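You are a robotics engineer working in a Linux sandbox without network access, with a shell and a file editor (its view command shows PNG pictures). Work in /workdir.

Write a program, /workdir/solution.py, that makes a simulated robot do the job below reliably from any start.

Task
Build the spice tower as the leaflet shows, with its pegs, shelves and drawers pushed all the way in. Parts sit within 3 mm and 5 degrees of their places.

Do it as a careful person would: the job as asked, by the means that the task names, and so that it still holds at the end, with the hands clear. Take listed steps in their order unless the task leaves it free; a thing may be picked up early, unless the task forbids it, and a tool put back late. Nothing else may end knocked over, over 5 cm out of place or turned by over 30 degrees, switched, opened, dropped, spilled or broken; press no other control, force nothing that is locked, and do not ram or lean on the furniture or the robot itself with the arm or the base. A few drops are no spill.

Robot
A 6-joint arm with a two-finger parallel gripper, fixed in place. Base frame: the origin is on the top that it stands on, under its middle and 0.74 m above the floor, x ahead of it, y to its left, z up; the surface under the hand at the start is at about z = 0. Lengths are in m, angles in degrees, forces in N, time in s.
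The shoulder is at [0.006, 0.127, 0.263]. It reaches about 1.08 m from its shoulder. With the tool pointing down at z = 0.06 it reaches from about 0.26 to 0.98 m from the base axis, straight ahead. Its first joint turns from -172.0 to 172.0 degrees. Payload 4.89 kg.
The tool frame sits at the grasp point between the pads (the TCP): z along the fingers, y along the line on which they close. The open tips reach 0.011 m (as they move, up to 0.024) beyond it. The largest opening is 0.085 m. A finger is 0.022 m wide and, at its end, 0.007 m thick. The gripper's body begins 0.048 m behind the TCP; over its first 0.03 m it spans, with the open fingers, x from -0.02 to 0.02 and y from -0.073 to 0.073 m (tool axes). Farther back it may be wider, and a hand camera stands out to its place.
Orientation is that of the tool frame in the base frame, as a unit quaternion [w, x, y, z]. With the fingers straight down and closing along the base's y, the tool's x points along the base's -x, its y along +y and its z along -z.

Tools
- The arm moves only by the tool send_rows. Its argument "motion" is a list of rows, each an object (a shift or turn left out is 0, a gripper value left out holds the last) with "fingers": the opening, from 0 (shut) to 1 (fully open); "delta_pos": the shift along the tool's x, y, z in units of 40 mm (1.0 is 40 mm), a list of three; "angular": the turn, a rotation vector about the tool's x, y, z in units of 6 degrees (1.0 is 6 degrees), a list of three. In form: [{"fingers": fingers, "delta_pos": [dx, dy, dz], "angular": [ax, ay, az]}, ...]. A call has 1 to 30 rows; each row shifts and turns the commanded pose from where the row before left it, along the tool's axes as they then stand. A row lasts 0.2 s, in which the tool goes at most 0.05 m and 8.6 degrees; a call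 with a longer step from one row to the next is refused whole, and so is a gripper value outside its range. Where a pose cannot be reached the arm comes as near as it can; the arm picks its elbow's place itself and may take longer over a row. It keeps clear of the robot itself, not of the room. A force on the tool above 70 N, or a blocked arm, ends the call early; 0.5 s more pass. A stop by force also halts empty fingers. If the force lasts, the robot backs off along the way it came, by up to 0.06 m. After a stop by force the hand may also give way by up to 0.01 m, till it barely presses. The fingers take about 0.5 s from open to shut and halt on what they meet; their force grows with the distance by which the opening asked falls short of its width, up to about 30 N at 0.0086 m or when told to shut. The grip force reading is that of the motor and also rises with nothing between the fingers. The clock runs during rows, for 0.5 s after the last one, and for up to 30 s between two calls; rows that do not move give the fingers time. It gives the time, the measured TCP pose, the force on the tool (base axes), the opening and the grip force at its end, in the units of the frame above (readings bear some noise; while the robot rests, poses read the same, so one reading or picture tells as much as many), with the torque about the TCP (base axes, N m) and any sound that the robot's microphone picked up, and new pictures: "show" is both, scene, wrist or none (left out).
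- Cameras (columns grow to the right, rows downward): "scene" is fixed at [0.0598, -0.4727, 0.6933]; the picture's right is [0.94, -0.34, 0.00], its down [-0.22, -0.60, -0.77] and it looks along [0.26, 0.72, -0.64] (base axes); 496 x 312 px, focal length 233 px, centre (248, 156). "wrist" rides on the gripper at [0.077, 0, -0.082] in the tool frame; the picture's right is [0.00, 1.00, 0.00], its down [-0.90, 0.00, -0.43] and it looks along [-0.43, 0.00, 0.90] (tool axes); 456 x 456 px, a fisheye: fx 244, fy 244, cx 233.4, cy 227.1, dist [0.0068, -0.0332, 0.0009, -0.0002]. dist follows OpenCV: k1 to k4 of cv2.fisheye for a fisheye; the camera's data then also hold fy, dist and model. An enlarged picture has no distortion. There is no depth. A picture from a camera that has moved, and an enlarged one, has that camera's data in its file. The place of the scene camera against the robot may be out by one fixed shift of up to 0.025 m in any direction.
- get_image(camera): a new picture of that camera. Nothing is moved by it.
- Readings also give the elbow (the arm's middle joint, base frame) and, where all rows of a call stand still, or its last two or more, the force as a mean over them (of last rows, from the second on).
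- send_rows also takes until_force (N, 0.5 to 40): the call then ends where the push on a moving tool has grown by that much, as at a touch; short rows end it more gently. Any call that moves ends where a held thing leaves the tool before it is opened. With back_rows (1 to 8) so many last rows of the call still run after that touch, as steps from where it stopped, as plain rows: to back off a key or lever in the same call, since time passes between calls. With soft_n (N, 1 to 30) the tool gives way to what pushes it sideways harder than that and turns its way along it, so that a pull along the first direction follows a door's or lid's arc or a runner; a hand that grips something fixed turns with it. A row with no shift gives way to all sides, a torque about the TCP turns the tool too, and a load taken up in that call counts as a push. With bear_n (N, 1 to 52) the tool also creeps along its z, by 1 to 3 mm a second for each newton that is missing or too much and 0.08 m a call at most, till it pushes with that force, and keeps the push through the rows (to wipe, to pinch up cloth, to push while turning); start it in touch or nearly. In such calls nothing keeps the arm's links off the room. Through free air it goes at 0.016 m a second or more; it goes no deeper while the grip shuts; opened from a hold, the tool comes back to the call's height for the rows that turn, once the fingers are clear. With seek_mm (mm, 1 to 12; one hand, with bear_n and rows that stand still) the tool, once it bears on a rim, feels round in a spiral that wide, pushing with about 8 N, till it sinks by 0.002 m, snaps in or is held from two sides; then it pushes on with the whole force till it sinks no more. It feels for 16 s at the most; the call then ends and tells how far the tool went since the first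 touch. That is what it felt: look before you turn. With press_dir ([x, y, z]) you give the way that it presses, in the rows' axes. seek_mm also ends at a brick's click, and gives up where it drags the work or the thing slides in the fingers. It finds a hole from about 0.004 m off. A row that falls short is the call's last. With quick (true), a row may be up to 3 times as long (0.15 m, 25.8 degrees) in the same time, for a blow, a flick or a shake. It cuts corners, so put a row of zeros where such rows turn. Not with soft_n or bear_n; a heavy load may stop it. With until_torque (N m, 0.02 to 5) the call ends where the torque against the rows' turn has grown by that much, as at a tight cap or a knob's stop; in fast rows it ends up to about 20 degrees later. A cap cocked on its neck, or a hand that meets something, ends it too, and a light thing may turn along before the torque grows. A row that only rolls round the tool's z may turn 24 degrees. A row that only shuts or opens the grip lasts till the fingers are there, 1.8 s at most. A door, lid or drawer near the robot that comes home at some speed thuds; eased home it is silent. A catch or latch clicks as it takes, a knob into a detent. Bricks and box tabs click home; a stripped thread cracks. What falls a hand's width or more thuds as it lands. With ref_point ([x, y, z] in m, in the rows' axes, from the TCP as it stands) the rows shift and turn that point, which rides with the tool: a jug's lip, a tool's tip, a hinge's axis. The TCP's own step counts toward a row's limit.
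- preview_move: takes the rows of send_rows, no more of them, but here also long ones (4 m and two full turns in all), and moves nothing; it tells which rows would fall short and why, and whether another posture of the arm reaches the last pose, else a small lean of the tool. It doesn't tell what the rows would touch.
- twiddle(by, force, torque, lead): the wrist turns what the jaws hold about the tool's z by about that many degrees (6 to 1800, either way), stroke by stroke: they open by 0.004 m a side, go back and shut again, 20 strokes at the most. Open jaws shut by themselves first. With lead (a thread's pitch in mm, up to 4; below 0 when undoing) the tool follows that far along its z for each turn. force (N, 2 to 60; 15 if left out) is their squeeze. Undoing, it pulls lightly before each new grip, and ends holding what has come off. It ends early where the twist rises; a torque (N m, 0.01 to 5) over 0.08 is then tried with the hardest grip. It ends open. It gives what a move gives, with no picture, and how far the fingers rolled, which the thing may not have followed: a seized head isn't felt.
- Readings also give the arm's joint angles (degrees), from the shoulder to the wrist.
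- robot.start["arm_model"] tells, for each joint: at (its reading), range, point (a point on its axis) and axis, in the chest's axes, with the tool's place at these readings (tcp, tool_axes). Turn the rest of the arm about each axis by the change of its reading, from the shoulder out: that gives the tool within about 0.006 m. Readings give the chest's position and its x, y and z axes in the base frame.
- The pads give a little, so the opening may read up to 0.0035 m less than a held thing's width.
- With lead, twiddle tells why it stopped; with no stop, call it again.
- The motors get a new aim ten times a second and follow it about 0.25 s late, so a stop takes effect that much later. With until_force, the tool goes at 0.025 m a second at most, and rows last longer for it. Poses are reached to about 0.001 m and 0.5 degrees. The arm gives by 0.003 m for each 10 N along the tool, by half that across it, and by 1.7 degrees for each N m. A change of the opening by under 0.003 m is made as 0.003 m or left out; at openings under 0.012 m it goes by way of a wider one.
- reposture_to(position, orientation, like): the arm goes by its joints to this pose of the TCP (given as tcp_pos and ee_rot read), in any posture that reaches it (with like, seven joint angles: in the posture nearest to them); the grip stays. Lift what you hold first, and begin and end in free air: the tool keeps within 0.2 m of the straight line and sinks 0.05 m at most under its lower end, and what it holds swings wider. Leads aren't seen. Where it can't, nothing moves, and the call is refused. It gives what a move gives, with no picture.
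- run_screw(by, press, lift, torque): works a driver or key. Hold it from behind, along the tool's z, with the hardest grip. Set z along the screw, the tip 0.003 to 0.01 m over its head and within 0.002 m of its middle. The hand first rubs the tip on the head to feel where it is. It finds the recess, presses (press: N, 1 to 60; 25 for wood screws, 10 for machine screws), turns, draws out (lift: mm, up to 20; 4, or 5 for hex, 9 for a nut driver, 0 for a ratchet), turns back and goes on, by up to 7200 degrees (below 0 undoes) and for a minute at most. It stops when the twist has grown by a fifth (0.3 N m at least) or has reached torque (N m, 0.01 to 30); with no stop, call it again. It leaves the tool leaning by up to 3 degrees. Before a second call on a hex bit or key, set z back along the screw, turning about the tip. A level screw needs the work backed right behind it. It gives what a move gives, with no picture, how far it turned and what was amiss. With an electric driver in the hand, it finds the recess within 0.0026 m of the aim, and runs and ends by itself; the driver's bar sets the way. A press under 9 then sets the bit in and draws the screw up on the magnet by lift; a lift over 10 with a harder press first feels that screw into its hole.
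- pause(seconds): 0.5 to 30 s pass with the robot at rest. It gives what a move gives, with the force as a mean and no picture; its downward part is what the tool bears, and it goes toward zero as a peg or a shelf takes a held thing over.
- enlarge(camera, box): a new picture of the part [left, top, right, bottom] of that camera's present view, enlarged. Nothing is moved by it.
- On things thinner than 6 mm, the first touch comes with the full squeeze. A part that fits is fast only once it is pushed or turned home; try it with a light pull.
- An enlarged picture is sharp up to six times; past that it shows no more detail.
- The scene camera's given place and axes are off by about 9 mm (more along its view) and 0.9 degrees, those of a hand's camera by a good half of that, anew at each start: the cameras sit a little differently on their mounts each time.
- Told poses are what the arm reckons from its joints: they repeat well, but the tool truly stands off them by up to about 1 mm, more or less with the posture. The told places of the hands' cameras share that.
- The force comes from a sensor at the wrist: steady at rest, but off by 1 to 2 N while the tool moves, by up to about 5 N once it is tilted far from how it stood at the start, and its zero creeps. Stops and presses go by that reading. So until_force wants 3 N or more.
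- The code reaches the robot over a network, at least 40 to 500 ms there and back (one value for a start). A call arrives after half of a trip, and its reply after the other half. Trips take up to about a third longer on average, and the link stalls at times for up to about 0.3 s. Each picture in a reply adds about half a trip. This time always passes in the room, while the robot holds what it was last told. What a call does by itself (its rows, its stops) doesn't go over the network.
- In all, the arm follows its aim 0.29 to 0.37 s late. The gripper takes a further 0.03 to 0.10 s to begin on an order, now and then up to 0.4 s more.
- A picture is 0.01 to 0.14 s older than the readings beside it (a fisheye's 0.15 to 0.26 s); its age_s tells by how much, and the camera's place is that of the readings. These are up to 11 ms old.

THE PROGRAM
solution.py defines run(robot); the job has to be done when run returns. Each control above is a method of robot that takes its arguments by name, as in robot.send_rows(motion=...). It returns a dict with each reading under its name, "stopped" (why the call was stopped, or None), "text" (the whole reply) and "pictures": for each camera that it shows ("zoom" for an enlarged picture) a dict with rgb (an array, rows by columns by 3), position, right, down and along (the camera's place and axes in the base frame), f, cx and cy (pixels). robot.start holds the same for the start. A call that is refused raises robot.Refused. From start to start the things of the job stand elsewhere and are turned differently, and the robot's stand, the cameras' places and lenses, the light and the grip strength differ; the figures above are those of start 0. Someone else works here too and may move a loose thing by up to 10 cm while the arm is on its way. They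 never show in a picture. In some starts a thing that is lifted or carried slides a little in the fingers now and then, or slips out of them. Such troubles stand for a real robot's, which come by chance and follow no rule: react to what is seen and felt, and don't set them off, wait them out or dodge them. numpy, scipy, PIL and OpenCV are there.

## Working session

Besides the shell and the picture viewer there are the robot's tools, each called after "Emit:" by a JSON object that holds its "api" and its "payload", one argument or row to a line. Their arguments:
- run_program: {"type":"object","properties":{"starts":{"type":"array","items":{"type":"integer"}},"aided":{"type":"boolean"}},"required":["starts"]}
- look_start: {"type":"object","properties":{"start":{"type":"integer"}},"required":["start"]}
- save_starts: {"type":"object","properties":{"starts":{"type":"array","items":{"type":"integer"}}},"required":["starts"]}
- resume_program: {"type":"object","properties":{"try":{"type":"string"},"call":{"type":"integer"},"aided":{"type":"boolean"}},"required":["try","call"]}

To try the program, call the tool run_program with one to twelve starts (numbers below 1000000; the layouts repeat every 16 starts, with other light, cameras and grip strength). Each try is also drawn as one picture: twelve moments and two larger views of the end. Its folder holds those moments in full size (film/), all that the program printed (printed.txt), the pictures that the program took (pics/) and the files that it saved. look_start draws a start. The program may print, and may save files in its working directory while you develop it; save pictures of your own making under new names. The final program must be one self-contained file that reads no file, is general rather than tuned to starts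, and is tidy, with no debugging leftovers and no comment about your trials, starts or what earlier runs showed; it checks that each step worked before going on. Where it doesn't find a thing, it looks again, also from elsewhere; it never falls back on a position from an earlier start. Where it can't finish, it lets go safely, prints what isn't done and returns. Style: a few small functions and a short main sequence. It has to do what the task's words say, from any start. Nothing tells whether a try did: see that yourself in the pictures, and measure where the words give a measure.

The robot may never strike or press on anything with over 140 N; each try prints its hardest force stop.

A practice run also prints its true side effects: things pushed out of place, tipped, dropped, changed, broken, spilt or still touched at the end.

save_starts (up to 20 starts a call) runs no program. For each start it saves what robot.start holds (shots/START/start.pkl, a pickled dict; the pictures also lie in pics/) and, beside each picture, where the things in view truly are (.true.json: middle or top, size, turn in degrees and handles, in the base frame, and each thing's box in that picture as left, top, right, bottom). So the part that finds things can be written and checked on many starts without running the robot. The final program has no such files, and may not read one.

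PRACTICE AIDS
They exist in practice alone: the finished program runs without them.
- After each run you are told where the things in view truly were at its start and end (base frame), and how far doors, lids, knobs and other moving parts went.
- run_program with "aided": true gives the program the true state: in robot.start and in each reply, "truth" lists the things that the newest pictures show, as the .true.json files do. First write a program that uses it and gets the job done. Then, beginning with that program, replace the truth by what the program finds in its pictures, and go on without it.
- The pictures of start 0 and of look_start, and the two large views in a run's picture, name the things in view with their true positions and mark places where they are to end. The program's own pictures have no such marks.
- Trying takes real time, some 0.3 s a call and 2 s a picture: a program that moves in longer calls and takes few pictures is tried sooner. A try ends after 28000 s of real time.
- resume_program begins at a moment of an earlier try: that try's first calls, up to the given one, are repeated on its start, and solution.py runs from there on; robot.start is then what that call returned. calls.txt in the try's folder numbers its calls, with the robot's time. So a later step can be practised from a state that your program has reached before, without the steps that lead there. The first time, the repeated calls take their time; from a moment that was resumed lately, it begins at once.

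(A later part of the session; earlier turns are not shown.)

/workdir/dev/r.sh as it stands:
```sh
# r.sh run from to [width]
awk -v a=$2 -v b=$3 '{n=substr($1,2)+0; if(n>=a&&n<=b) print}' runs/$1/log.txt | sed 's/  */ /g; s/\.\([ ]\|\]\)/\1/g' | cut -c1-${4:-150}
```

```bash
cd /workdir && cat src/a_geometry.py src/b_hand.py src/c_parts.py
```

```text
"""Builds the spice tower: base, sides, top, pegs, shelves and drawers, in the leaflet's order.

Lengths are in mm and angles in degrees; a pose is a 4 x 4 matrix. Every thing is a union of
convex pieces. That one model serves to find it in the pictures, to measure it on the table and
in the hand, and to keep the arm clear of it.
"""
import itertools
from contextlib import suppress
from copy import copy
from dataclasses import dataclass, field, replace
from functools import lru_cache

import cv2
import numpy as np
from numpy.linalg import inv, norm
from scipy.optimize import least_squares
from scipy.spatial import ConvexHull
from scipy.spatial.transform import Rotation


class Setback(Exception):
    """A step did not work out and has to be looked at again. The graver it is, the sooner the step is given up."""

    def __init__(self, text, gravity=1):
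        super().__init__(text)
        self.gravity = gravity


# ---------------------------------------------------------------- geometry

def shift(x=0.0, y=0.0, z=0.0):
    pose = np.eye(4)
    pose[:3, 3] = x, y, z
    return pose


def step(change):
    """The pose that a shift and a rotation vector, six numbers, stand for."""
    pose = shift(*change[:3])
    pose[:3, :3] = cv2.Rodrigues(np.radians(np.array(change[3:], float)))[0]
    return pose


def turn(x=0.0, y=0.0, z=0.0):
    return step([0, 0, 0, x, y, z])


def between(start, end):
    """The six numbers that lead from one pose to another, in the axes of the first."""
    change = inv(start) @ end
    return np.r_[change[:3, 3], Rotation.from_matrix(change[:3, :3]).as_rotvec(degrees=True)]


def apply(pose, points):
    return np.asarray(points, float) @ pose[:3, :3].T + pose[:3, 3]


def unit(vectors):
    return vectors / (norm(vectors, axis=-1, keepdims=True) + 1e-12)


def outside(values, low, high):
    """How far the values lie beyond these bounds."""
    return values - np.minimum(np.maximum(values, low), high)


def heading(pose):
    return np.degrees(np.arctan2(pose[1, 0] - pose[0, 1], pose[0, 0] + pose[1, 1]))


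def tilt(pose):
    return np.degrees(np.arccos(min(pose[2, 2], 1)))


def swung(pose, point, rotation):
    """The pose turned about the point by a rotation vector."""
    return shift(*point) @ turn(*rotation) @ shift(*-point) @ pose


def levelled(pose):
    """The pose set flat on the table."""
    return shift(*pose[:2, 3]) @ turn(z=heading(pose))


def box(*spans):
    """Corners of a box. A span is a half width or a tuple of coordinates."""
    spans = [span if isinstance(span, tuple) else (-span, span) for span in spans]
    return np.array(list(itertools.product(*spans)), float)


def drum(*rings, sides=12):
    """Corners of a body of revolution about z, given as (radius, height) rings."""
    angles = np.arange(sides) * 2 * np.pi / sides
    return np.vstack([np.c_[r * np.cos(angles), r * np.sin(angles), np.full(sides, z)] for r, z in rings])


def hull(*corners):
    return np.vstack(corners)


def pair(*pieces):
    """The pieces together with their copies mirrored in x."""
    return [piece * [side, 1, 1] for piece in pieces for side in (1, -1)]


class Shape:
    """A union of convex pieces, with points and their directions along its true edges."""

    def __init__(self, pieces, spacing):
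        hulls = [ConvexHull(piece) for piece in pieces]
        self.pieces, self.bounds = pieces, [(piece.min(0)[:, None], piece.max(0)[:, None]) for piece in pieces]
        self.planes = [np.unique(h.equations.round(6), axis=0) for h in hulls]
        self.corners = np.vstack(pieces)
        self.low, self.high = self.corners.min(0), self.corners.max(0)
        self.middle, self.radius = (self.low + self.high) / 2, norm(self.high - self.low) / 2
        points, ways = [], []
        for piece, h in zip(pieces, hulls):
            for face, corner in itertools.product(range(len(h.simplices)), range(3)):
                other = h.neighbors[face, corner]
                if other > face and h.equations[face, :3] @ h.equations[other, :3] < 0.9999:
                    a, b = piece[np.delete(h.simplices[face], corner)]
                    count = max(1, round(norm(b - a) / spacing))
                    points += [a + (b - a) * (k + 0.5) / count for k in range(count)]
                    ways += [unit(b - a)] * count
        points, ways = np.array(points), np.array(ways)
        across = unit(np.cross(ways, [0.27, 0.53, 0.8]))
        ring = [points + 0.1 * (np.cos(a) * across + np.sin(a) * np.cross(ways, across))
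                for a in np.arange(24) * np.pi / 12 + 0.01]
        filled = (self.distance(np.vstack(ring)) < 1e-4).reshape(24, -1).mean(0)
        true_edge = (abs(filled - 0.5) > 0.06) & (filled < 0.95)
        self.points, self.ways = points[true_edge], ways[true_edge]

    def distance(self, points):
        """How far the points are outside, at least; negative inside."""
        nearest, columns = np.inf, np.ascontiguousarray(points.T)
        for (low, high), planes in zip(self.bounds, self.planes):
            by_planes = (planes[:, :3] @ columns + planes[:, 3:]).max(0)
            by_box = norm(outside(columns, low, high), axis=0)
            nearest = np.minimum(nearest, np.where(by_box > 0, np.maximum(by_planes, by_box), by_planes))
        return nearest

    def foot(self, pose):
        return apply(pose, self.corners)[:, 2].min()

    def set_on(self, pose, height):
        """The pose moved up or down till its lowest point is at the height."""
        return shift(z=height - self.foot(pose)) @ pose

    def hides(self, points, eye, grow):
        """Which of the points the shape, grown by a margin, hides from the eye."""
        def cuts(planes, some):
            slope = planes[:, :3] @ (eye - points[some]).T + 1e-9
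            share = (grow - planes[:, :3] @ points[some].T - planes[:, 3:]) / slope
            return np.where(slope < 0, share, 0).max(0, initial=0) < np.where(slope > 0, share, 1).min(0, initial=1)

        hidden = cuts(np.c_[np.vstack([np.eye(3), -np.eye(3)]), np.r_[-self.high, self.low]], slice(None))
        if hidden.any():
            hidden[hidden] = np.any([cuts(planes, hidden) for planes in self.planes], axis=0)
        return hidden


# ---------------------------------------------------------------- the robot's build

DOWN = turn(y=180)
LENS = shift(77, 0, -82) @ turn(y=-25.5)
SHOULDER = np.array([60.0, 0.0, 263.0])
UPPER_ARM, FOREARM, WRIST_OFFSET, WRIST_LINK, TOOL_LENGTH = 425, 392, 134, 100, 242
JOINT_RANGES = np.array([[-165, 165], [-45, 105], [14, 155], [-60, 265], [20, 160], [-172, 172]])
LEEWAY = 7    # how far a joint may pass the range that is planned with


def fingertips(width):
    """How far the tips reach beyond the TCP at this opening."""
    return 11 + 0.922 * (np.sqrt(57 ** 2 - (width / 2 - 5) ** 2) - 42.9)


@lru_cache(maxsize=None)
def hand_shape(width, with_camera=True):
    tip, pad = fingertips(width), width / 2
    knuckle = (55 + width * 0.085, -63 - width * 0.28)
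    finger = [box((pad, pad + 7), 11, (tip - 37.5, tip)),
              hull(box((pad + 7, pad + 13), 7.5, (tip - 6,)), box((pad + 7, pad + 14), 7.5, (tip - 38,))),
              hull(box((pad + 2, pad + 14), 7.5, (tip - 38,)), box((pad + 2, pad + 32), 7.5, (tip - 57, tip - 46))),
              hull(box((pad + 2, pad + 13), 19.5, (tip - 50, tip - 39)), box((7, 19), 19.5, (-83, -71))),
              hull(box((pad + 19, pad + 32), 13.5, (tip - 57, tip - 46)),
                   box((knuckle[0] - 8, knuckle[0] + 8), 13.5, (knuckle[1] - 8, knuckle[1] + 8)))]
    body = [hull(box(20, 14, (-52,)), box(20, 38, (-80, -62))), drum((38, -72), (38, -145)), box((-60, -36), 24, (-175, -105))]
    camera = [hull(box((36,), 8, (-140, -120)), box((76,), 8, (-112, -96))), apply(LENS, box(16, 16, (-32, -5)))]
    return Shape([piece[:, [1, 0, 2]] for piece in pair(*finger)] + body + camera * with_camera, 6)


def pad_shape(width):
    """The faces that the bright plates behind the pads' rubber turn to the camera."""
    tip = fingertips(width)
    face = box((width / 2 + 1.3, width / 2 + 6.5), (11.1, 11.3), (tip - 37, tip - 2.9))
    return Shape([piece[:, [1, 0, 2]] for piece in pair(face)], 1)


def joints_for(pose, slack=0):
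    """The joint angles that put the TCP at the pose, or None if they are out of range by more than the slack."""
    along = pose[:3, 2]
    wrist = pose[:3, 3] - TOOL_LENGTH * along - SHOULDER
    if norm(wrist[:2]) < WRIST_OFFSET + 40 - slack:
        return None
    pan = np.arctan2(wrist[1], wrist[0]) - np.arcsin(WRIST_OFFSET / norm(wrist[:2]))
    outward, sideways = np.array([np.cos(pan), np.sin(pan), 0]), np.array([-np.sin(pan), np.cos(pan), 0])
    link = unit(np.cross(along, sideways))
    far, high = (wrist - WRIST_LINK * link) @ outward, wrist[2] - WRIST_LINK * link[2]
    cosine = (far ** 2 + high ** 2 - UPPER_ARM ** 2 - FOREARM ** 2) / (2 * UPPER_ARM * FOREARM)
    elbow = np.arccos(np.clip(cosine, -1, 1))
    lift = np.arctan2(far, high) - np.arctan2(FOREARM * np.sin(elbow), UPPER_ARM + FOREARM * np.cos(elbow))
    joints = np.degrees([pan, lift, elbow, lift + elbow - np.arctan2(-link[2], link @ outward),
                         np.arccos(np.clip(along @ sideways, -1, 1)),
                         np.arctan2(pose[:3, 0] @ np.cross(link, along), -pose[:3, 0] @ link)])
    return joints if abs(outside(joints, *JOINT_RANGES.T)).max() <= slack else None


def arm_frames(joints):
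    """The frames of upper arm, forearm, wrist and tool at these joint angles."""
    upper = shift(*SHOULDER) @ turn(z=joints[0]) @ turn(y=joints[1])
    fore = upper @ shift(z=UPPER_ARM) @ turn(y=joints[2])
    wrist = fore @ shift(z=FOREARM) @ turn(y=-joints[3])
    tool = wrist @ shift(WRIST_LINK, WRIST_OFFSET) @ turn(x=90 - joints[4]) @ DOWN @ shift(z=TOOL_LENGTH)
    return upper, fore, wrist, tool @ turn(z=joints[5])


ARM_RODS = [(0, (0, 90, 0), (0, 160, 0), 78), (0, (0, 138, 0), (0, 138, 400), 55),
            (1, (0, 27, 0), (0, 147, 0), 62), (1, (0, 7, 0), (0, 7, 390), 45), (2, (0, -13, 0), (0, 127, 0), 46),
            (2, (-10, 134, 0), (110, 134, 0), 46), (3, (0, 0, -262), (0, 0, -160), 44)]
ARM_BALLS = [(frame, np.linspace(start, end, 2 + int(norm(np.subtract(end, start)) / 30)), radius)
             for frame, start, end, radius in ARM_RODS]


# ---------------------------------------------------------------- the kit

@dataclass(eq=False)
class Grip:
    pose: np.ndarray         # the tool in the part's frame
    width: float
    opening: float
    final: bool = False      # the part can be fitted with it; the others only serve to lay it anew
    swivels: bool = False    # the part has to hang upright from it, or it turns between the pads


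@dataclass(eq=False)
class Kind:
    shape: Shape
    paint: dict                                 # points on and around it, by their tint
    lies: tuple = (shift(),)                    # the turns by which it may lie; it is only laid in the first four
    grips: list = field(default_factory=list)   # the best first
    entry: tuple = (0, 0, 0)                    # its way from the mouth of its seat to its place
    lift: float = 0                             # how much higher than its place it is carried in
    pushed: float = 0                           # how much of that way may be left to a push
    pushes: list = field(default_factory=list)  # grips that only touch it, to push it home
    drops: tuple = ((0, 0, 0),)                 # the heights, and tilts about the tool's x and y, to let it go at
    floors: tuple = (0, 8)                      # the heights of what it may lie on


@dataclass(eq=False)
class Thing:
    name: str
    kind: Kind
    pose: np.ndarray
    lost: bool = False                         # it is no longer at this pose
    tries: list = field(default_factory=list)  # the grips that were tried on it, each with where it lay

    @property
    def middle(self):
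        return apply(self.pose, self.kind.shape.middle)


def grips(spot, width, bite, leans, flips=(0,), play=10, final=True, swivels=False):
    """Grips that close along the y of spot, which lies bite deep between the pads.

    Unleaned, the tool comes down the z of spot; unflipped, its camera is towards -x.
    """
    return [Grip(spot @ turn(y=lean) @ turn(z=flip) @ DOWN @ shift(z=bite - fingertips(width)),
                 width, width + play, final, swivels) for lean in leans for flip in flips]


def pushes(spot, width, postures):
    """Ways to push along the x of spot with the leading corners of the fingertips, by lean and flip."""
    return [Grip(spot @ turn(y=lean) @ turn(z=flip) @ DOWN @ shift(-11 if flip else 11, 0, -fingertips(width)), width, width)
            for lean, flip in postures]


def plate(x, y, z, slot):
    """A plate with the two slots for the sides."""
    return [box(x, (-y, -slot), z), box(x, (slot, y), z), box(26.9, slot, z), *pair(box((39.1, x), slot, z))]


ALONG_X = turn(z=90)
BOTH = (0, 180)
FROM_THE_FRONT = ((-38, 0), (-50, 0), (-62, 180))

BASE = Kind(Shape(plate(61.8, 57.8, (0.4, 25.5), 25.5), 3),
            {'brown': box((-51, -15, 15, 51), (-46, -15, 15, 46), (25.5,))},
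            grips=grips(shift(z=26) @ ALONG_X, 54, 6, [0], BOTH, play=4))

SIDE = Kind(Shape([box((-6, 2), 43, (0, 164)), *[box((2, 6), 43, z) for z in ((0, 49), (58, 107), (116, 164))],
                   hull(box(6, 25, (-14.5, 0)), box(4, 23, (-17,))),
                   box(6, 16, (164, 173.6)), box(6, (5.4, 16), (173.6, 184)), box(6, (-16, -5.4), (173.6, 184)),
                   hull(box(6, 16, (184, 195)), box(4, 12, (200,)))], 3),
            {'brown': hull(box((-2,), 43, (10, 35, 70, 95, 130, 155)), box(6, 25, (25, 82, 140)))},
            tuple(turn(x=90) @ turn(z=roll) for roll in (0, 180, 90, -90, 30, -30, 150, -150, 60, -60, 120, -120)),
            [grip for lean in (-45, -55, -35, -65, -75) for edge in BOTH
             for grip in grips(turn(z=edge) @ shift(0, -24, 144) @ ALONG_X, 12, 17.5, [lean])]
            + grips(shift(z=186) @ ALONG_X, 12, 9, (45, -45, 60, -60, 30, -30, 75, -75), BOTH, play=8)
            + [grip for x, z, lean in ((3.8, 175, 45), (5.5, 172, 30), (1.5, 177, 60)) for face in BOTH
               for grip in grips(turn(z=face) @ shift(x, 0, z), 32, 0, [lean], BOTH, 14, swivels=True)]
            + [grip for z, width, lean in ((180, 32, 90), (180, 32, 75), (180, 32, 105), (-12, 50, 100)) for face in BOTH
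               for grip in grips(turn(z=face) @ shift(11 * abs(np.cos(np.radians(lean))) - 4, 0, z), width, 0, [lean], BOTH, 14, False)],
            entry=(0, 0, -17), floors=(0, 8, 24))

TOP = Kind(Shape(plate(58, 52, (0, 9.3), 16.6) + [drum((6, 9.3), (6, 22)), drum((6, 21), (11, 24), (11, 34), (7, 38))], 3),
           {'brown': box((-48, -20, 20, 48), (-42, -25, 25, 42), (0, 9.3))}, (shift(), turn(x=148), turn(y=151)),
           [grip for lean in (0, -15) for yaw in (0, 15, -15)
            for grip in grips(shift(z=29) @ turn(z=yaw), 22, 13, [lean], BOTH, play=20)]
           + [grip for yaw in range(0, 360, 45) for grip in grips(shift(z=29) @ turn(z=yaw), 22, 10, [-30], BOTH, 20, False)]
           + [grip for yaw, edge in ((0, 58), (90, 52), (180, 58), (270, 52))
              for grip in grips(turn(z=yaw) @ shift(edge, 0, 4.6) @ turn(y=90) @ ALONG_X, 9.3, 14, (0, 25, -25), BOTH, 20, False)],
           entry=(0, 0, -36), drops=((0, 0, 0), (0, 28, 0), (0, -28, 0)))

ALL_LEANS = range(-180, 180, 15)
PEG = Kind(Shape([box((-18.4, -4.3), 6.8, (0.5, 17.6)), hull(box((-4.3, 12), 5, (0, 9)), box((19,), 3.3, (2, 7)))], 1.5),
           {'black': hull(box((-15, -8), 3, (0.5, 17.6)), box((0, 5, 10), 2, (0, 9)), box((-15, -8), 6.8, (4, 13)),
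                          box((0, 5, 10), 5, (4.5,)), box((19,), 1, (4.5,)))},
           (shift(), turn(x=90), turn(x=-90), turn(y=-90), turn(x=180), turn(y=24) @ turn(x=180)),
           [grip for x, z, bite, lean in ((-17, 9, 6, 0), (-17, 11, 4, -15), (-15, 11, 3, -30), (-14, 12, 3, -45))
            for grip in grips(shift(x, 0, z), 14, bite, [lean], BOTH, play=12)]
           + grips(shift(0, 0, 4.5) @ ALONG_X, 38, -0.5, ALL_LEANS, BOTH, play=10, final=False)
           + [grip for bite in (1, -3.5) for roll, width in ((0, 14), (90, 18))
              for grip in grips(shift(-11.5, 0, 9) @ turn(x=roll), width, bite, ALL_LEANS, BOTH, play=10, final=False)],
           entry=(23, 0, 0), lift=1.5, pushed=12, pushes=pushes(shift(-19, 0, 5.5), 0, itertools.product((-10, -25, 0), BOTH)),
           drops=tuple(itertools.product((0, 3.5, 7), (0,), (0, 15, -15))))

SHELF = Kind(Shape([box(33.8, (-45.8, -38), 3.8), hull(box(30.5, (-38, 42), 3.8), box(28.7, (46,), 2))], 3),
             {'pale': box((-22, 0, 22), (-28, 0, 20, 38), 3.8), 'brown': box((-27, -9, 9, 27), (-42,), 3.8)}, (shift(),),
             grips(shift(0, -39, 0) @ ALONG_X, 68, 7, [-30, -20], play=12) + grips(shift(0, -37, 2) @ ALONG_X, 68, 1, [-22], play=12)
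             + grips(shift(0, -10, 0) @ ALONG_X, 61.4, 2.5, [0], BOTH, play=14, final=False),
             entry=(0, 84, 0), lift=0.5, pushed=42, pushes=pushes(shift(y=-46) @ ALONG_X, 26, FROM_THE_FRONT), floors=(0, 8, 20))

KNOB = shift(z=16) @ turn(x=-90)
DRAWER = Kind(Shape([box(33.6, (-36.5, -28.8), (0.3, 47.5)), *pair(box((22.9, 26.1), (-28.8, 48.5), (0.3, 44.4))),
                     box(22.9, (-28.8, 48.5), (0.3, 4.5)), hull(box(26.1, (48.5,), (0.3, 44.4)), box(24, (53.8,), (2, 42.2))),
                     apply(KNOB, drum((4, -47.3), (4, -36.5))), apply(KNOB, drum((8, -52.7), (8, -47.3)))], 3),
              {}, (shift(), turn(x=-90), turn(y=90), turn(y=-90), turn(y=180)),
              grips(shift(0, -34, 34) @ ALONG_X, 68, 12, [-35, -25], play=8)
              + grips(shift(0, -33, 34) @ ALONG_X, 68, 12, [0, -15, 15, 30], BOTH, play=8, final=False)
              + grips(shift(0, -33, 38), 8, 8, [0, -20, 20, -35, 35, -47, 47], BOTH, play=14, final=False)
              + grips(shift(0, 30, 32) @ ALONG_X, 53, 12, [0, 20, 35, -20], BOTH, play=12, final=False)
              + [grip for roll, reach, width in ((0, 10, 68), (90, 20, 47.5), (-90, 20, 47.5), (180, 10, 68))
                 for grip in grips(shift(0, -33, 24) @ turn(y=roll) @ shift(z=reach) @ ALONG_X, width, 8,
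                                   [-45, -30, -60, 0, -90], BOTH, play=12, final=False)],
              entry=(0, 83, 0), lift=1.5, pushed=36, pushes=pushes(shift(0, -37, 18) @ ALONG_X, 26, FROM_THE_FRONT))

FRONT = hull(box((-28, -14, 0, 14, 28), (-33,), (0.3, 47.5)), box((-26, -16, 16, 26), (-36.5,), (8, 20)), box(33.6, (-33,), (8, 24, 40)))
DRAWERS = {colour: replace(DRAWER, paint={colour: FRONT}) for colour in ('green', 'yellow', 'blue')}

SHEET = shift(0, -96, 2) @ turn(x=-30)
LEAFLET = Kind(Shape([apply(SHEET, box(210, (0, 3), (0, 302))), box(204, (-92, 95), (0, 2)),
                      *pair(hull(box((120, 122), (-90, 86), (2,)), box((120, 122), (22,), (200,))))], 10),
               {'white': apply(SHEET, hull(box(203, (0,), (8, 100, 200, 294)), box((-120, -40, 40, 120), (0,), (6, 296)))),
                'pale': hull(box((-200, -100, 0, 100, 200), (-112,), (0,)), box(228, (-90,), (0,)),
                             apply(SHEET, box(225, (0,), (100, 200)))),
                'brown': apply(SHEET, hull(box((130, 178), (0,), (42, 98)), box((-150,), (0,), (195,))))},
               grips=grips(SHEET @ shift(0, 1.5, 290), 3, 15, [0, -20, 20], BOTH, play=34), floors=(0,))

SLAB = box(125, 122.5, (0, 8))
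GROUND = Shape([box(123, 120.5, (-40, 8))], 20)    # a board with the table under it
RACKS = {'panel board': Shape([box(x, (y - 15, y + 15), (8, 24)) for x in ((-72, -54), (34, 52)) for y in (40, 92)], 8),
         'drawer board': Shape(pair(box((35, 75), (56, 104), (8, 20))), 8)}
BOARDS = {name: Kind(Shape([SLAB, *rack.pieces], 8), {}) for name, rack in RACKS.items()}
PACKED_BOARDS = {
    'panel board': Kind(Shape([SLAB] + [box((-91, 73), (y - 6, y + 6), (8, 94)) for y in (40, 92)], 8),
                        {'white': hull(box(117, (-110, -80, -50, -20, 10, 66, 115), (8,)), box((-80, -40, 0, 40, 80), (-115, 0, 115), (8,))),
                         'brown': box((-80, -50, -20, 10, 40, 65), (40, 92), (94,))}, floors=(0,)),
    'drawer board': Kind(Shape([SLAB, *pair(box((24, 86), (27, 119), (20, 28)))]
                               + [piece + (x, -63, 8) for piece in DRAWER.shape.pieces[:5] for x in (-89, -1)], 8),
                         {'white': hull(box(105, (20, 50, 80, 110), (8,)), box((0,), (30, 60, 90, 115), (8,)), box((50, 80, 115), (-115, -60, 0), (8,))),
                          'pale': box((-72, -38, 38, 72), (50, 80, 108), (28,))},
                         floors=(0,))}

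ON_BOARD = {    # the parts that come on each board, and the spots of those that are held by its rack or tray
    'panel board': (('top', None), ('side', (-9, 40, 51)), ('side', (-9, 92, 51)), ('peg', None), ('peg', None)),
    'drawer board': (('shelf', (-55, 73, 24)), ('shelf', (55, 73, 24)),
                     ('blue drawer', (-89, -63, 32)), ('green drawer', (-1, -63, 32)), ('yellow drawer', None))}

STAND = Kind(Shape([box((-135, 155), (-220, 155), (0, 100)), box((-135, -65), (-210, -140), (100, 1200))], 100), {})

PLAN = [('side', SIDE, shift(-33, 0, 26)), ('side', SIDE, shift(33, 0, 26) @ turn(z=180)),
        ('top', TOP, shift(z=190)),
        ('peg', PEG, shift(-35, 0, 200)), ('peg', PEG, shift(35, 0, 200) @ turn(z=180)),
        ('shelf', SHELF, shift(0, -5, 79)), ('shelf', SHELF, shift(0, -5, 137)),
        *[(f'{colour} drawer', DRAWERS[colour], shift(0, -14, z)) for colour, z in zip(DRAWERS, (26, 83, 141))]]


@lru_cache(maxsize=None)
def assembly(count):
    """The base with so many parts of the plan in their places, as one kind of thing."""
    parts = [(BASE, shift())] + [(kind, place) for _, kind, place in PLAN[:count]]
    return Kind(Shape([apply(place, piece) for kind, place in parts for piece in kind.shape.pieces], 3),
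                {'brown': np.vstack([apply(place, kind.paint['brown']) for kind, place in parts[:4]])}, floors=(0,))


class Tower:
    """The base, and the parts that are in it with their poses against it."""

    def __init__(self, base):
        self.base, self.parts = base, {}
        self.done = 0    # so many steps of the plan have been seen to be done

    def stand_at(self, pose):
        self.base.pose = pose
        for thing, place in self.parts.items():
            thing.pose = pose @ place

    def add(self, thing):
        self.parts[thing] = inv(self.base.pose) @ thing.pose
```

```bash
cd /workdir && cat dev/lib.py dev/x_log.py dev/tints.py dev/snap.py dev/show2.py; ls dev runs | head -150
```

```text
import glob,pickle,sys,time,json
def _load(g):
    for f in sorted(glob.glob('/workdir/src/[a-z]_*.py')):
        exec(compile(open(f).read(),f,'exec'),g)
_load(globals())
np.set_printoptions(precision=2,suppress=True,linewidth=170)
def tile(ims,cols,path='/workdir/view/a.png'):
    h=max(i.shape[0] for i in ims); w=max(i.shape[1] for i in ims)
    M=np.zeros((h*((len(ims)+cols-1)//cols),w*cols,3),np.uint8)
    for k,i in enumerate(ims): M[k//cols*h:k//cols*h+i.shape[0],k%cols*w:k%cols*w+i.shape[1]]=i
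    cv2.imwrite(path,M[...,::-1])
exec(open('/workdir/dev/truth.py').read())
KINDS={'base':BASE,'side':SIDE,'top':TOP,'peg':PEG,'shelf':SHELF,'leaflet':LEAFLET,**BOARDS,**{c+' drawer':k for c,k in DRAWERS.items()}}
def survey_dir(l): return f'/workdir/runs/010_start{l}' if l<4 else f'/workdir/runs/011_start{l+16}'
def layout(l):
    T=[Thing(n,KINDS.get(n,DRAWER),p) for n,p in pickle.load(open(survey_dir(l)+'/things.pkl','rb'))]
    T=[t for t in T if t.name!='leaflet']+[t for t in T if t.name=='leaflet'][:1]
    for t in T:
        if t.name=='peg' and t.pose[2,3]<-1: t.pose=shift(z=9)@t.pose@turn(x=90)@shift(z=-9)
    if l==3: [t for t in T if 'yellow' in t.name][0].pose=shift(856,-589,4)@turn(z=-29)
    return T
def why(arm,pose,width,ignore=None):
    q=joints_for(pose)
    if q is None:
        R=JOINT_RANGES.copy(); JOINT_RANGES[:]=[-999,999]; q=joints_for(pose); JOINT_RANGES[:]=R
        return f'ik{None if q is None else [(i+1,round(v)) for i,v in enumerate(q) if not R[i,0]<=v<=R[i,1]]}'
    g=arm.clearance(pose,width,ignore)
    if g>0: return ''
    T=arm.things; out=[]; H=globals()['SAFE_HEIGHT']; globals()['SAFE_HEIGHT']=-1e4
    for t in [None]+T:
        if t is ignore and t: continue
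        arm.things=[t] if t else []
        h=arm.clearance(pose,width)
        if h<=0: out.append(f"{t.name if t else 'table'}{h:.0f}")
        if h<=0 and not t: break
    arm.things=T; globals()['SAFE_HEIGHT']=H
    return ','.join(out) or f'zone{g:.0f}' 
def why_take(arm,t,pose,k):
    tool=pose@k.pose
    for i,(p,w) in enumerate([(tool,k.width),(shift(z=25)@tool,k.width)]+[(tool@shift(z=-b),k.opening) for b in (0,30,60)]):
        r=why(arm,p,w,t)
        if r: return f'{i}:{r}'
    return 'ok' 
def survey_log(l): return pickle.load(open(survey_dir(l)+'/log.pkl','rb'))
class Fake:
    def __init__(s,l): s.start=pickle.load(open(f'/workdir/shots/{l}/start.pkl','rb'))
def pic_of(e,cam):
    p=Picture(e['pic'],cam,e['T'],e['w']); p.rgb=e['pic']['rgb']; return p
def overlay(p,items,others=(),sc=1.0,colour=(0,255,255)):
    im=cv2.resize(p.rgb,None,fx=sc,fy=sc,interpolation=cv2.INTER_CUBIC); im=(255*(im/255)**0.7).astype(np.uint8)
    for k,(shape,pose) in enumerate(items):
        for q in Outline(shape,pose,p,[*others,*items[:k],*items[k+1:]]).pixels*sc:
            if sc>1.2: cv2.circle(im,tuple(q.astype(int)),1,colour,-1)
            else: im[int(q[1]),int(q[0])]=colour
    return im
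def perr(shape,a,b,sym=()):
    "middle error in world, rotation error deg (min over symmetries)"
    d=apply(a,shape.middle)-apply(b,shape.middle)
    r=min((between(b@S,a)[3:] for S in (np.eye(4),*sym)),key=norm)
    return np.r_[d,r]
def load(s,run='014'):
    L=pickle.load(open(f'/workdir/runs/{run}_start{s}/log.pkl','rb')); cam=Camera(np.eye(4),SWIVEL_SIGMAS); P={}
    for e in L: P.setdefault(e['tag'],[]).append(pic_of(e,cam))
    return L,P,cam
def middles(s,run='014'):
    "true middles by name from all the truths in the log"
    d={}
    for e in pickle.load(open(f'/workdir/runs/{run}_start{s}/log.pkl','rb')):
        for t in e['truth'] or []:
            n=NAMES.get(t['name']); c=np.array(t['centre'])*1000
            if n and not any(norm(c-x[0])<15 for x in d.get(n,[])): d.setdefault(n,[]).append((c,t))
    return d
def show(res,kind,tr,n=3):
    out=[]; seen=[]
    for r,q in res:
        m=apply(q,kind.shape.middle)
        if any(norm(m-x)<25 for x in seen): continue
        seen.append(m); d=min(norm(m-x) for x in tr); out.append(f"{r*100:.0f}"+(f'*{d:.0f}' if d<25 else ''))
    return ' '.join(out[:n])

class Run:
    def __init__(s,d):
        s.L=pickle.load(open(f'/workdir/runs/{d}/log.pkl','rb'))
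    def pic(s,i,cam=None):
        e=s.L[i]
        if e['pic']['rgb'].ndim<3: e['pic']['rgb']=cv2.imdecode(e['pic']['rgb'],1)
        return pic_of(e,cam or Camera(e['lens'] if 'lens' in e else e['error']@LENS@turn(z=90),ARM_SIGMAS))
    def things(s,i): return [Thing(n,{**KINDS,'stand':STAND}[n],p,l) for n,p,l in s.L[i]['things']]
    def truth(s,i,name): return [t for t in s.L[i]['truth'] or [] if NAMES.get(t['name'])==name]


import pickle, sys, time, builtins
np.set_printoptions(precision=1,suppress=True,linewidth=200)
LOG=[]; TXT=[]; TAG=['']; SPY=[None]
NAMES={'spice tower base':'base','grooved side':'side','tower top':'top','locking peg':'peg','sliding shelf':'shelf','green spice drawer':'green drawer','yellow spice drawer':'yellow drawer','blue spice drawer':'blue drawer','spice tower leaflet':'leaflet','tower drawer board':'drawer board','tower panel board':'panel board'}
def note(*a):
    s=SPY[0]; TXT.append(f"[{s.n} p{len(LOG)-1} t{s.last['time']:.0f}] "+' '.join(f'{x:.2f}' if isinstance(x,(float,np.floating)) else str(x) for x in a))
def print(*a): note('##',*a); builtins.print(f'[{SPY[0].n}]',*a)
class Spy:
    "records pictures (and truth, when aided)"
    def __init__(s,robot): s.r=robot; s.start=robot.start; s.Refused=robot.Refused; s.last=robot.start; s.truth=robot.start.get('truth'); s.arm=None; s.n=0
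    def __getattr__(s,n):
        def call(**k):
            r=getattr(s.r,n)(**k); s.n+=1
            if 'tcp_pos' in r:
                s.last=r
                if r['stopped'] or r.get('sound'): note('   stop',(r['stopped'] or '')[:60],r.get('sound'))
                if 'until_force' in k and TAG[0]=='ease': EASE.append(r)
            if n in('get_image','enlarge'):
                s.truth=r.get('truth'); a=s.arm; pic=dict(list(r['pictures'].values())[0]); pic['rgb']=cv2.imencode('.png',pic['rgb'])[1]
                LOG.append(dict(tag=TAG[0],pic=pic,T=a.pose,aim=a.aim,w=a.width,truth=s.truth,load=a.load and a.load.name,hold=a.hold,things=[(t.name,t.pose,t.lost) for t in a.things],time=s.last['time'],lens=JOB[0].eyes.camera.lens,done=JOB[0].tower and JOB[0].tower.done))
            return r
        return call
JOB=[None]; EASE=[]; FITS=[]; RATES=[]
def vs(name,kind,pose):
    c=[t for t in SPY[0].truth or [] if NAMES.get(t['name'])==name]
    if not c: return '(no truth)'
    m=apply(pose,kind.shape.middle); t=min(c,key=lambda t:norm(np.array(t['centre'])*1000-m))
    return f"err{m-np.array(t['centre'])*1000} tilt {np.degrees(np.arccos(np.clip(pose[2,2],-1,1))):.1f}/{t['tilt']}"
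def wrap(owner,name,after,before=None):
    f=owner[name] if isinstance(owner,dict) else getattr(owner,name)
    def g(*a,**k):
        old=TAG[0]; TAG[0]=name; pre=before(*a) if before else None; n=len(FITS); r='EXC'
        try: r=f(*a,**k); return r
        finally:
            TAG[0]=old
            try: after(r,pre,FITS[n:],*a)
            except Exception as e: note('logfail',name,repr(e))
    if isinstance(owner,dict): owner[name]=g
    else: setattr(owner,name,g)
_fit=fit
def fit(*a): m=_fit(*a); FITS.append(round(100*float(m.support))+round(m.seen,2)); return m
_recognise=recognise
def recognise(*a): r=_recognise(*a); RATES.append([round(float(x),2) for x,_ in r[:1]]); return r
G=globals()
wrap(Eyes,'spot',lambda r,p,F,e,t,pl:note(' spot',t.name,r,RATES[-1],pl.round(),vs(t.name,t.kind,t.pose) if r else ''))
wrap(Eyes,'find_front',lambda r,p,F,e,t:note(' front',heading(t.pose),[u['yaw'] for u in SPY[0].truth or [] if NAMES.get(u['name'])=='base']))
wrap(Eyes,'confirm',lambda r,p,F,e,t:note(' confirm',t.name,F,between(p,t.pose),vs(t.name,t.kind,t.pose)),lambda e,t:t.pose)
wrap(Eyes,'measure_hold',lambda r,p,F,e:note(' hold',F,between(shift(),e.arm.hold@e.arm.grip.pose),vs(e.arm.load.name,e.arm.load.kind,e.arm.pose@e.arm.hold)))
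wrap(Eyes,'measure_tower',lambda r,p,F,e,t,*a:note(' tower',F,between(p,t.base.pose),vs('base',BASE,t.base.pose)),lambda e,t,*a:t.base.pose)
wrap(Eyes,'find_tower',lambda r,p,F,e,t:note('## find_tower',between(p,t.base.pose)),lambda e,t:t.base.pose)
wrap(Eyes,'inspect',lambda r,p,F,e,t,u:note(' inspect',u.name,F[-2:],u in t.parts and between(PLAN[[k for k,v in JOB[0].fitted.items() if v is u][0]][2],t.parts[u]),vs(u.name,u.kind,u.pose)))
wrap(G,'ease',lambda r,p,F,arm,poses,*a:note(' ease',r,'off',between(arm.aim,arm.pose),'F',*[(np.array(x['contact_force'])-p[1])@arm.aim[:3,:3] for x in EASE[p[0]:]]),lambda arm,*a:(len(EASE),arm.force))
for n in ('take',): wrap(G,n,lambda *a:None,lambda arm,e,t,g:note('take',t.name,t.kind.grips.index(g)))
for n in ('lay_down','insert','push_home'): wrap(G,n,lambda r,p,F,arm,*a:note(' done w',arm.width),lambda *a,n=n:note(n))
wrap(Job,'discover',lambda r,p,F,j,n,k,*a:note(' discover',n,RATES[-1],r!='EXC' and vs(n,k,r.pose)))
wrap(G,'calibrate_on_base',lambda r,p,F,c,P,b:note(' calib',len(P),r[1],between(shift(),c.lens@inv(LENS@turn(z=90))),vs('base',BASE,r[0])))
wrap(G,'calibrate_on_pads',lambda r,p,F,c,P:note(' pads',F,between(shift(),c.lens@inv(LENS@turn(z=90)))))
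wrap(Job,'fit_part',lambda *a:None,lambda j,n:note('STEP',n,PLAN[n][0],'cpu',time.process_time()))
import io,base64
ALLKINDS=[BASE,SIDE,TOP,PEG,SHELF,LEAFLET,STAND,*DRAWERS.values(),*BOARDS.values(),*PACKED_BOARDS.values()]
def snapshot(j):
    T=j.arm.things; ix=lambda t:T.index(t) if t in T else None
    return dict(things=[(t.name,ALLKINDS.index(t.kind),t.pose,t.lost) for t in T],base=ix(j.tower.base),parts=[(ix(t),p) for t,p in j.tower.parts.items()],
        fitted={n:ix(t) for n,t in j.fitted.items()},done=j.tower.done,leaflet=ix(j.leaflet),home=j.leaflet_home,lens=j.eyes.camera.lens,aim=j.arm.aim)
def restore(j,d):
    T=j.arm.things=[Thing(n,ALLKINDS[k],p,l) for n,k,p,l in d['things']]; j.tower=Tower(T[d['base']]); j.tower.parts={T[i]:p for i,p in d['parts']}
    j.tower.done=d['done']; j.fitted={n:T[i] for n,i in d['fitted'].items()}; j.leaflet=T[d['leaflet']]; j.leaflet_home=d['home']; j.eyes.camera.lens=d['lens']; j.eyes.camera.sigmas=ARM_SIGMAS; j.arm.aim=d['aim']
SNAPS=[]; COUNT=[0]; STATE=[None]
_persist=Job.persist
def persist(j,action,*a,**k):
    COUNT[0]+=1
    if STATE[0] and COUNT[0]<STATE[0][1]: return
    if j.tower and not j.arm.load: SNAPS.append((SPY[0].n,COUNT[0],action.__name__+str([getattr(x,'name',x) for x in a]),snapshot(j)))
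    return _persist(j,action,*a,**k)
Job.persist=persist
_init=Job.__init__
def init(s,robot):
    if STATE[0]:
        robot.n=STATE[0][0]+1; robot.last=robot.start=robot.r.send_rows(motion=[{}],show='wrist'); robot.truth=robot.start.get('truth')
    _init(s,robot); JOB[0]=s; robot.arm=s.arm
    if STATE[0]: restore(s,STATE[0][3])
Job.__init__=init
_run=run
def run(robot):
    SPY[0]=Spy(robot)
    try: _run(SPY[0])
    except Exception as e:
        import traceback; note(traceback.format_exc()); builtins.print(traceback.format_exc(limit=-2))
    note('END cpu',time.process_time()); pickle.dump(LOG,open('log.pkl','wb')); pickle.dump(SNAPS,open('snaps.pkl','wb')); open('log.txt','w').write('\n'.join(TXT)+'\n')
"tints.py : hues of table, board, base in the survey pictures of each start"
exec(open('/workdir/dev/lib.py').read())
NAMES={'spice tower base':'base'}
seen=set()
for d in sorted(glob.glob('/workdir/runs/02[0-9]_start*')+glob.glob('/workdir/runs/03*_start*'),reverse=True):
    n=int(d.split('start')[1])
    if n in seen or d.split('/')[-1][:3] in ('022','023'): continue
    seen.add(n); R=Run(d.split('/')[-1]); g={t.name:t for t in layout(n%16)}
    P=[R.pic(i) for i in (1,2)]; b=g['base'].pose; pb=g['panel board'].pose; db=g['drawer board'].pose
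    def med(pts):
        c=np.vstack([p.colours(pts)[p.shows(pts)] for p in P]); return np.median(hues(c),0), np.median(np.exp(c)-30,0)
    tb=med(np.vstack([apply(q,box((-100,-50,0,50,100),(-150,),(0,))) for q in (pb,db)])); bs=med(apply(b,BASE.paint['brown'])); wh=med(apply(db,box((0,105,-105),(30,60,90,110),(8,))))
    print(n,'table',tb[0],tb[1].round(),'base',bs[0],'board',wh[0],'med',np.median(P[1].rgb))
"exec after lib: job_at(run, label) -> Job restored from a snapshot"
exec(open('/workdir/dev/lib.py').read())
ALLKINDS=[BASE,SIDE,TOP,PEG,SHELF,LEAFLET,STAND,*DRAWERS.values(),*BOARDS.values(),*PACKED_BOARDS.values()]
def job_at(run,label):
    S=pickle.load(open(f'/workdir/runs/{run}/snaps.pkl','rb')); d=[s for s in S if s[2].replace("'",'').startswith(label)][0][3]
    j=Job(Fake(int(run.split('start')[1])%16))
    T=j.arm.things=[Thing(n,ALLKINDS[k],p,l) for n,k,p,l in d['things']]; j.tower=Tower(T[d['base']]); j.tower.parts={T[i]:p for i,p in d['parts']}
    j.tower.done=d['done']; j.fitted={n:T[i] for n,i in d['fitted'].items()}; j.leaflet=T[d['leaflet']]; j.arm.aim=d['aim']
    return j
"show2.py run:i ... : pictures of several runs with the believed things drawn in (raw with r suffix)"
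exec(open('/workdir/dev/lib.py').read())
ims=[]; RS={}
for a in sys.argv[1:]:
    r,i=a.split(':'); raw=i.endswith('r'); i=int(i.rstrip('r')); R=RS[r]=RS.get(r) or Run(r)
    p=R.pic(i); e=R.L[i]; T=R.things(i); n=R.L[min(i+1,len(R.L)-1)]
    it=[(t.kind.shape,t.pose) for t in T if not t.lost and t.name not in ('stand',*BOARDS) and not (t.name==e['load'])]
    if e['load']: it.append((KINDS[e['load']].shape,e['T']@(n['hold'] if n['load'] else e['hold'])))
    im=overlay(p,[] if raw else it); cv2.putText(im,f"{a} {e['tag']}",(4,14),0,.5,(255,0,255),1); ims.append(im)
tile(ims,min(3,len(ims)))
dev:
E5.npy
arm0.py
base0.py
build.sh
bundle.py
e1.py
ed.py
errors.pkl
geo.py
h1.py
h2.py
h3.py
h4.py
h_job_old.py
holds.py
leaf.py
lib.py
m.py
meas2.py
measure.py
mkcache.py
mont.py
mounts.pkl
mounts2.pkl
r.sh
resume.py
show.py
show2.py
slides.py
snap.py
spots.py
sum.py
t1.py
t10.py
t11.py
t12.py
t2.py
t3.py
t4.py
t5.py
t6.py
t7.py
t8.py
t9.py
tints.py
towers.py
truth.py
v1.py
v10.py
v2.py
v3.py
v4.py
v5.py
v6.py
v7.py
v8.py
v9.py
w1.py
w10.py
w11.py
w12.py
w13.py
w14.py
w15.py
w16.py
w2.py
w20.py
w21.py
w22.py
w23.py
w3.py
w4.py
w5.py
w6.py
w7.py
w8.py
w9.py
x_cache.py
x_collect.py
x_drop.py
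x_layouts.py
x_log.py
x_peg.py
x_phys.py
x_pivot.py
x_settle.py
x_survey.py

runs:
002_start1
003_start5
004_start5
005_start5
006_start5
007_start5
008_start5
009_start0
009_start1
010_start0
010_start1
010_start2
010_start3
011_start20
011_start21
011_start22
011_start23
011_start24
011_start25
011_start26
011_start27
011_start28
011_start29
011_start30
011_start31
012_start14
012_start4
013_start14
013_start4
014_start32
014_start33
014_start37
014_start39
014_start41
014_start43
014_start44
014_start46
015_start4
015_start9
016_start4
017_start4
017_start9
018_start4
019_start0
019_start1
019_start10
019_start14
019_start5
019_start9
020_start0
020_start1
020_start10
020_start14
020_start2
020_start22
020_start23
020_start27
020_start3
020_start5
020_start8
```

```bash
cd /workdir && python3 dev/tints.py | sort -n | cut -c1-150; dev/r.sh 024_start59 0 40 150 | head -30; python3 dev/show2.py 024_start59:0r 024_start59:1r 024_start59:2r 024_start62:1r 024_start50:1r 024_start48:1r
```

```text
0 table [ 5.05  0.31 -0.06] [154. 130. 105.] base [4.87 0.38 0.02] board [ 5.33  0.09 -0.04] med 47.0
1 table [ 5.09  0.38 -0.05] [164. 135. 102.] base [4.79 0.58 0.04] board [ 5.33  0.12 -0.01] med 72.0
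2 table [ 5.14  0.38 -0.09] [174. 146. 109.] base [ 4.97  0.52 -0.  ] board [ 5.42  0.1  -0.03] med 78.0
3 table [ 5.19  0.36 -0.12] [167. 156. 117.] base [ 4.94  0.5  -0.01] board [ 5.49  0.06 -0.04] med 92.0
5 table [ 5.12  0.35 -0.08] [167. 144. 108.] base [4.88 0.5  0.02] board [ 5.46  0.09 -0.02] med 91.0
8 table [ 5.21  0.38 -0.09] [189. 158. 120.] base [4.87 0.55 0.  ] board [ 5.52  0.07 -0.03] med 83.0
9 table [ 5.13  0.4  -0.09] [173. 144. 106.] base [ 4.77  0.58 -0.  ] board [ 5.39  0.11 -0.04] med 68.0
10 table [ 5.01  0.39 -0.1 ] [149. 126.  92.] base [ 4.68  0.58 -0.01] board [ 5.23  0.1  -0.06] med 57.0
14 table [ 5.29  0.3  -0.11] [192. 175. 138.] base [4.96 0.51 0.01] board [ 5.53  0.05 -0.04] med 99.0
22 table [ 5.14  0.36 -0.11] [172. 147. 110.] base [4.86 0.53 0.  ] board [ 5.43  0.09 -0.05] med 86.0
23 table [ 4.93  0.48 -0.07] [144. 112.  77.] base [4.77 0.57 0.02] board [ 5.31  0.16 -0.02] med 68.0
27 table [ 5.04  0.35 -0.06] [153. 128. 100.] base [4.74 0.51 0.06] board [ 5.29  0.09 -0.01] med 70.0
28 table [ 5.12  0.45 -0.04] [178. 140. 102.] base [4.76 0.61 0.06] board [5.44 0.16 0.01] med 77.0
29 table [ 5.3   0.37 -0.09] [201. 174. 136.] base [4.97 0.57 0.03] board [ 5.45  0.15 -0.02] med 99.0
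31 table [ 5.17  0.29 -0.08] [167. 154. 119.] base [4.88 0.45 0.01] board [ 5.39  0.05 -0.03] med 93.0
48 table [ 5.13  0.42 -0.08] [173. 143. 105.] base [4.89 0.53 0.02] board [ 5.4   0.14 -0.04] med 56.0
49 table [ 5.17  0.43 -0.1 ] [184. 152. 109.] base [ 4.82  0.6  -0.  ] board [ 5.49  0.13 -0.05] med 66.0
50 table [ 4.9   0.38 -0.1 ] [130. 108.  79.] base [4.65 0.56 0.02] board [ 5.09  0.13 -0.04] med 61.0
51 table [ 5.04  0.39 -0.07] [152. 126.  96.] base [4.77 0.53 0.03] board [ 5.32  0.11 -0.02] med 69.0
52 table [ 5.17  0.34 -0.1 ] [176. 152. 116.] base [ 4.93  0.49 -0.01] board [ 5.42  0.09 -0.03] med 92.0
55 table [ 5.13  0.37 -0.1 ] [169. 145. 107.] base [4.83 0.55 0.02] board [ 5.44  0.09 -0.02] med 73.0
57 table [ 5.16  0.39 -0.07] [179. 148. 112.] base [4.81 0.58 0.03] board [ 5.47  0.1  -0.01] med 69.0
58 table [ 5.01  0.5  -0.08] [160. 125.  86.] base [4.65 0.68 0.02] board [ 5.31  0.21 -0.05] med 53.0
59 table [ 5.51  0.28 -0.13] [249. 227. 179.] base [ 5.24  0.55 -0.07] board [ 5.65  0.01 -0.01] med 122.0
60 table [ 5.27  0.29 -0.07] [193. 170. 137.] base [4.87 0.53 0.03] board [ 5.47  0.08 -0.  ] med 91.0
61 table [ 5.12  0.31 -0.09] [164. 143. 112.] base [4.78 0.51 0.01] board [ 5.31  0.06 -0.03] med 77.0
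62 table [ 5.39  0.14 -0.07] [200. 197. 172.] base [5.02 0.42 0.01] board [ 5.51 -0.02 -0.02] med 119.0
[7 p2 t16] pads [34.0, 39.0, 36.0] [-4.2 -0.1 -0.2 0 -0 0 ]
[7 p2 t16] discover base [0.24] err[304.5 926.4 -0.1] tilt 1.3/0
[13 p5 t40] discover leaflet [0.1] False
[13 p5 t40] ## Setback: the leaflet is not to be seen.
[20 p8 t60] pads [32.0, 38.0, 36.0] [-4.2 -0.1 -0.2 -0 -0 -0 ]
[20 p8 t60] discover base [0.21] err[613.1 -85.6 -0.6] tilt 0.6/0
[26 p11 t81] discover leaflet [0.1] False
[26 p11 t81] ## Setback: the leaflet is not to be seen.
[33 p14 t100] pads [34.0, 39.0, 36.0] [-4.2 -0.1 -0.2 -0.1 0 -0.1]
[33 p14 t100] discover base [0.24] err[611.7 3.7 8.1] tilt 1.6/0
[39 p17 t122] discover leaflet [0.04] False
[39 p17 t122] ## Setback: the leaflet is not to be seen.
```

View /workdir/view/a.png

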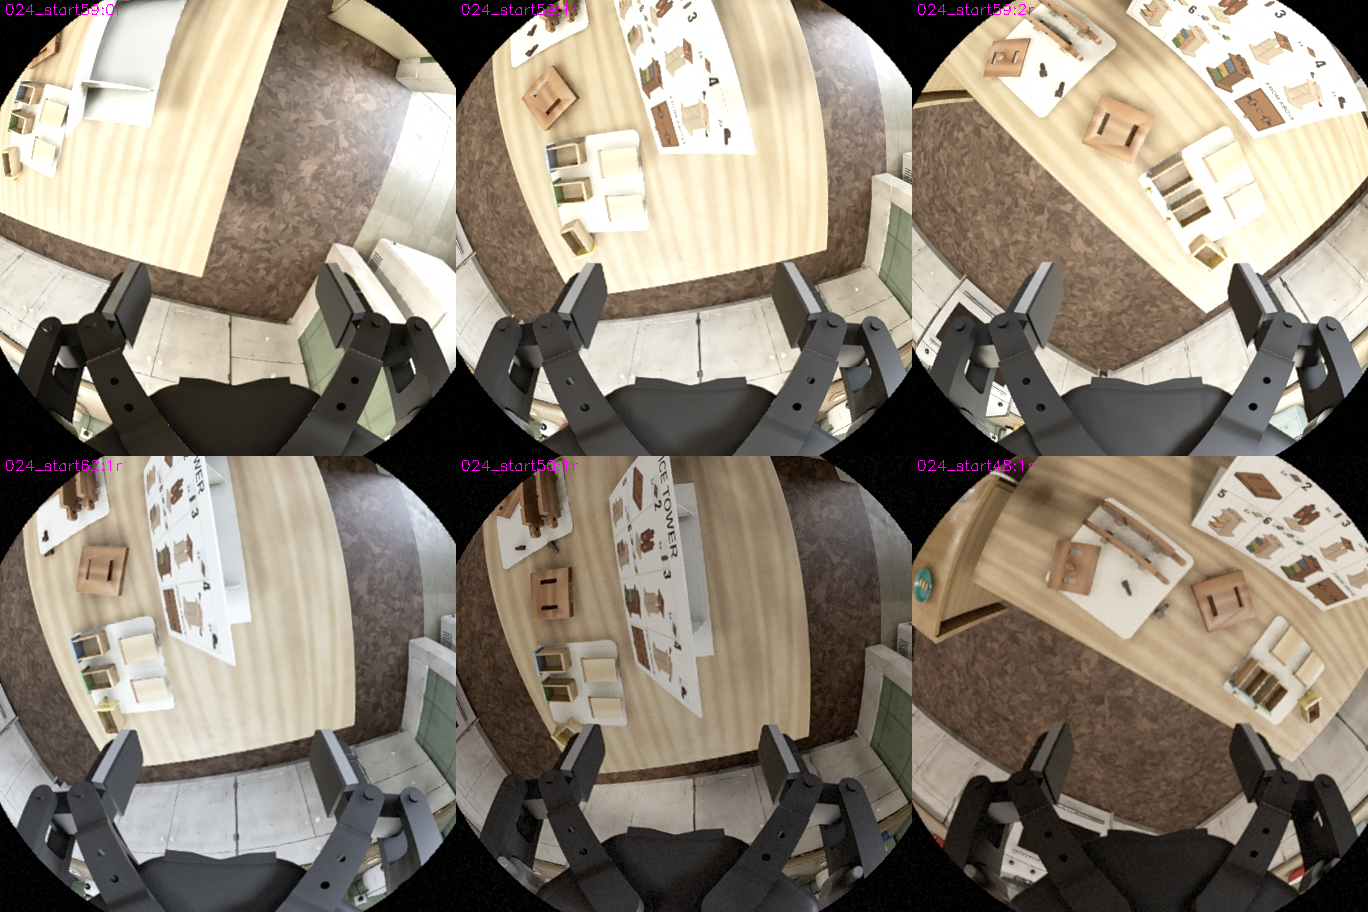

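Emit:
{"api": "save_starts", "payload": {
  "starts": [1000,1001,1002,1003,1004,1005,1006,1007,1008,1009,1010,1011,1012,1013,1014,1015,1016,1017,1018,1019]
}}

```text
shots/1000: start.pkl, pics/000_scene.true.json, pics/000_wrist.true.json
shots/1001: start.pkl, pics/000_scene.true.json, pics/000_wrist.true.json
shots/1002: start.pkl, pics/000_scene.true.json, pics/000_wrist.true.json
shots/1003: start.pkl, pics/000_scene.true.json, pics/000_wrist.true.json
shots/1004: start.pkl, pics/000_scene.true.json, pics/000_wrist.true.json
shots/1005: start.pkl, pics/000_scene.true.json, pics/000_wrist.true.json
shots/1006: start.pkl, pics/000_scene.true.json, pics/000_wrist.true.json
shots/1007: start.pkl, pics/000_scene.true.json, pics/000_wrist.true.json
shots/1008: start.pkl, pics/000_scene.true.json, pics/000_wrist.true.json
shots/1009: start.pkl, pics/000_scene.true.json, pics/000_wrist.true.json
shots/1010: start.pkl, pics/000_scene.true.json, pics/000_wrist.true.json
start 1011: the simulator could not run this start; take another
shots/1012: start.pkl, pics/000_scene.true.json, pics/000_wrist.true.json
shots/1013: start.pkl, pics/000_scene.true.json, pics/000_wrist.true.json
shots/1014: start.pkl, pics/000_scene.true.json, pics/000_wrist.true.json
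shots/1015: start.pkl, pics/000_scene.true.json, pics/000_wrist.true.json
shots/1016: start.pkl, pics/000_scene.true.json, pics/000_wrist.true.json
shots/1017: start.pkl, pics/000_scene.true.json, pics/000_wrist.true.json
shots/1018: start.pkl, pics/000_scene.true.json, pics/000_wrist.true.json
shots/1019: start.pkl, pics/000_scene.true.json, pics/000_wrist.true.json
```

Emit:
{"api": "save_starts", "payload": {
  "starts": [1020,1021,1022,1023,1024,1025,1026,1027,1028,1029,1030,1031,1032,1033,1034,1035,1036,1037,1038,1039]
}}

```text
shots/1020: start.pkl, pics/000_scene.true.json, pics/000_wrist.true.json
shots/1021: start.pkl, pics/000_scene.true.json, pics/000_wrist.true.json
shots/1022: start.pkl, pics/000_scene.true.json, pics/000_wrist.true.json
shots/1023: start.pkl, pics/000_scene.true.json, pics/000_wrist.true.json
shots/1024: start.pkl, pics/000_scene.true.json, pics/000_wrist.true.json
shots/1025: start.pkl, pics/000_scene.true.json, pics/000_wrist.true.json
shots/1026: start.pkl, pics/000_scene.true.json, pics/000_wrist.true.json
shots/1027: start.pkl, pics/000_scene.true.json, pics/000_wrist.true.json
shots/1028: start.pkl, pics/000_scene.true.json, pics/000_wrist.true.json
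shots/1029: start.pkl, pics/000_scene.true.json, pics/000_wrist.true.json
shots/1030: start.pkl, pics/000_scene.true.json, pics/000_wrist.true.json
shots/1031: start.pkl, pics/000_scene.true.json, pics/000_wrist.true.json
shots/1032: start.pkl, pics/000_scene.true.json, pics/000_wrist.true.json
shots/1033: start.pkl, pics/000_scene.true.json, pics/000_wrist.true.json
shots/1034: start.pkl, pics/000_scene.true.json, pics/000_wrist.true.json
start 1035: the simulator could not run this start; take another
shots/1036: start.pkl, pics/000_scene.true.json, pics/000_wrist.true.json
shots/1037: start.pkl, pics/000_scene.true.json, pics/000_wrist.true.json
shots/1038: start.pkl, pics/000_scene.true.json, pics/000_wrist.true.json
shots/1039: start.pkl, pics/000_scene.true.json, pics/000_wrist.true.json
```

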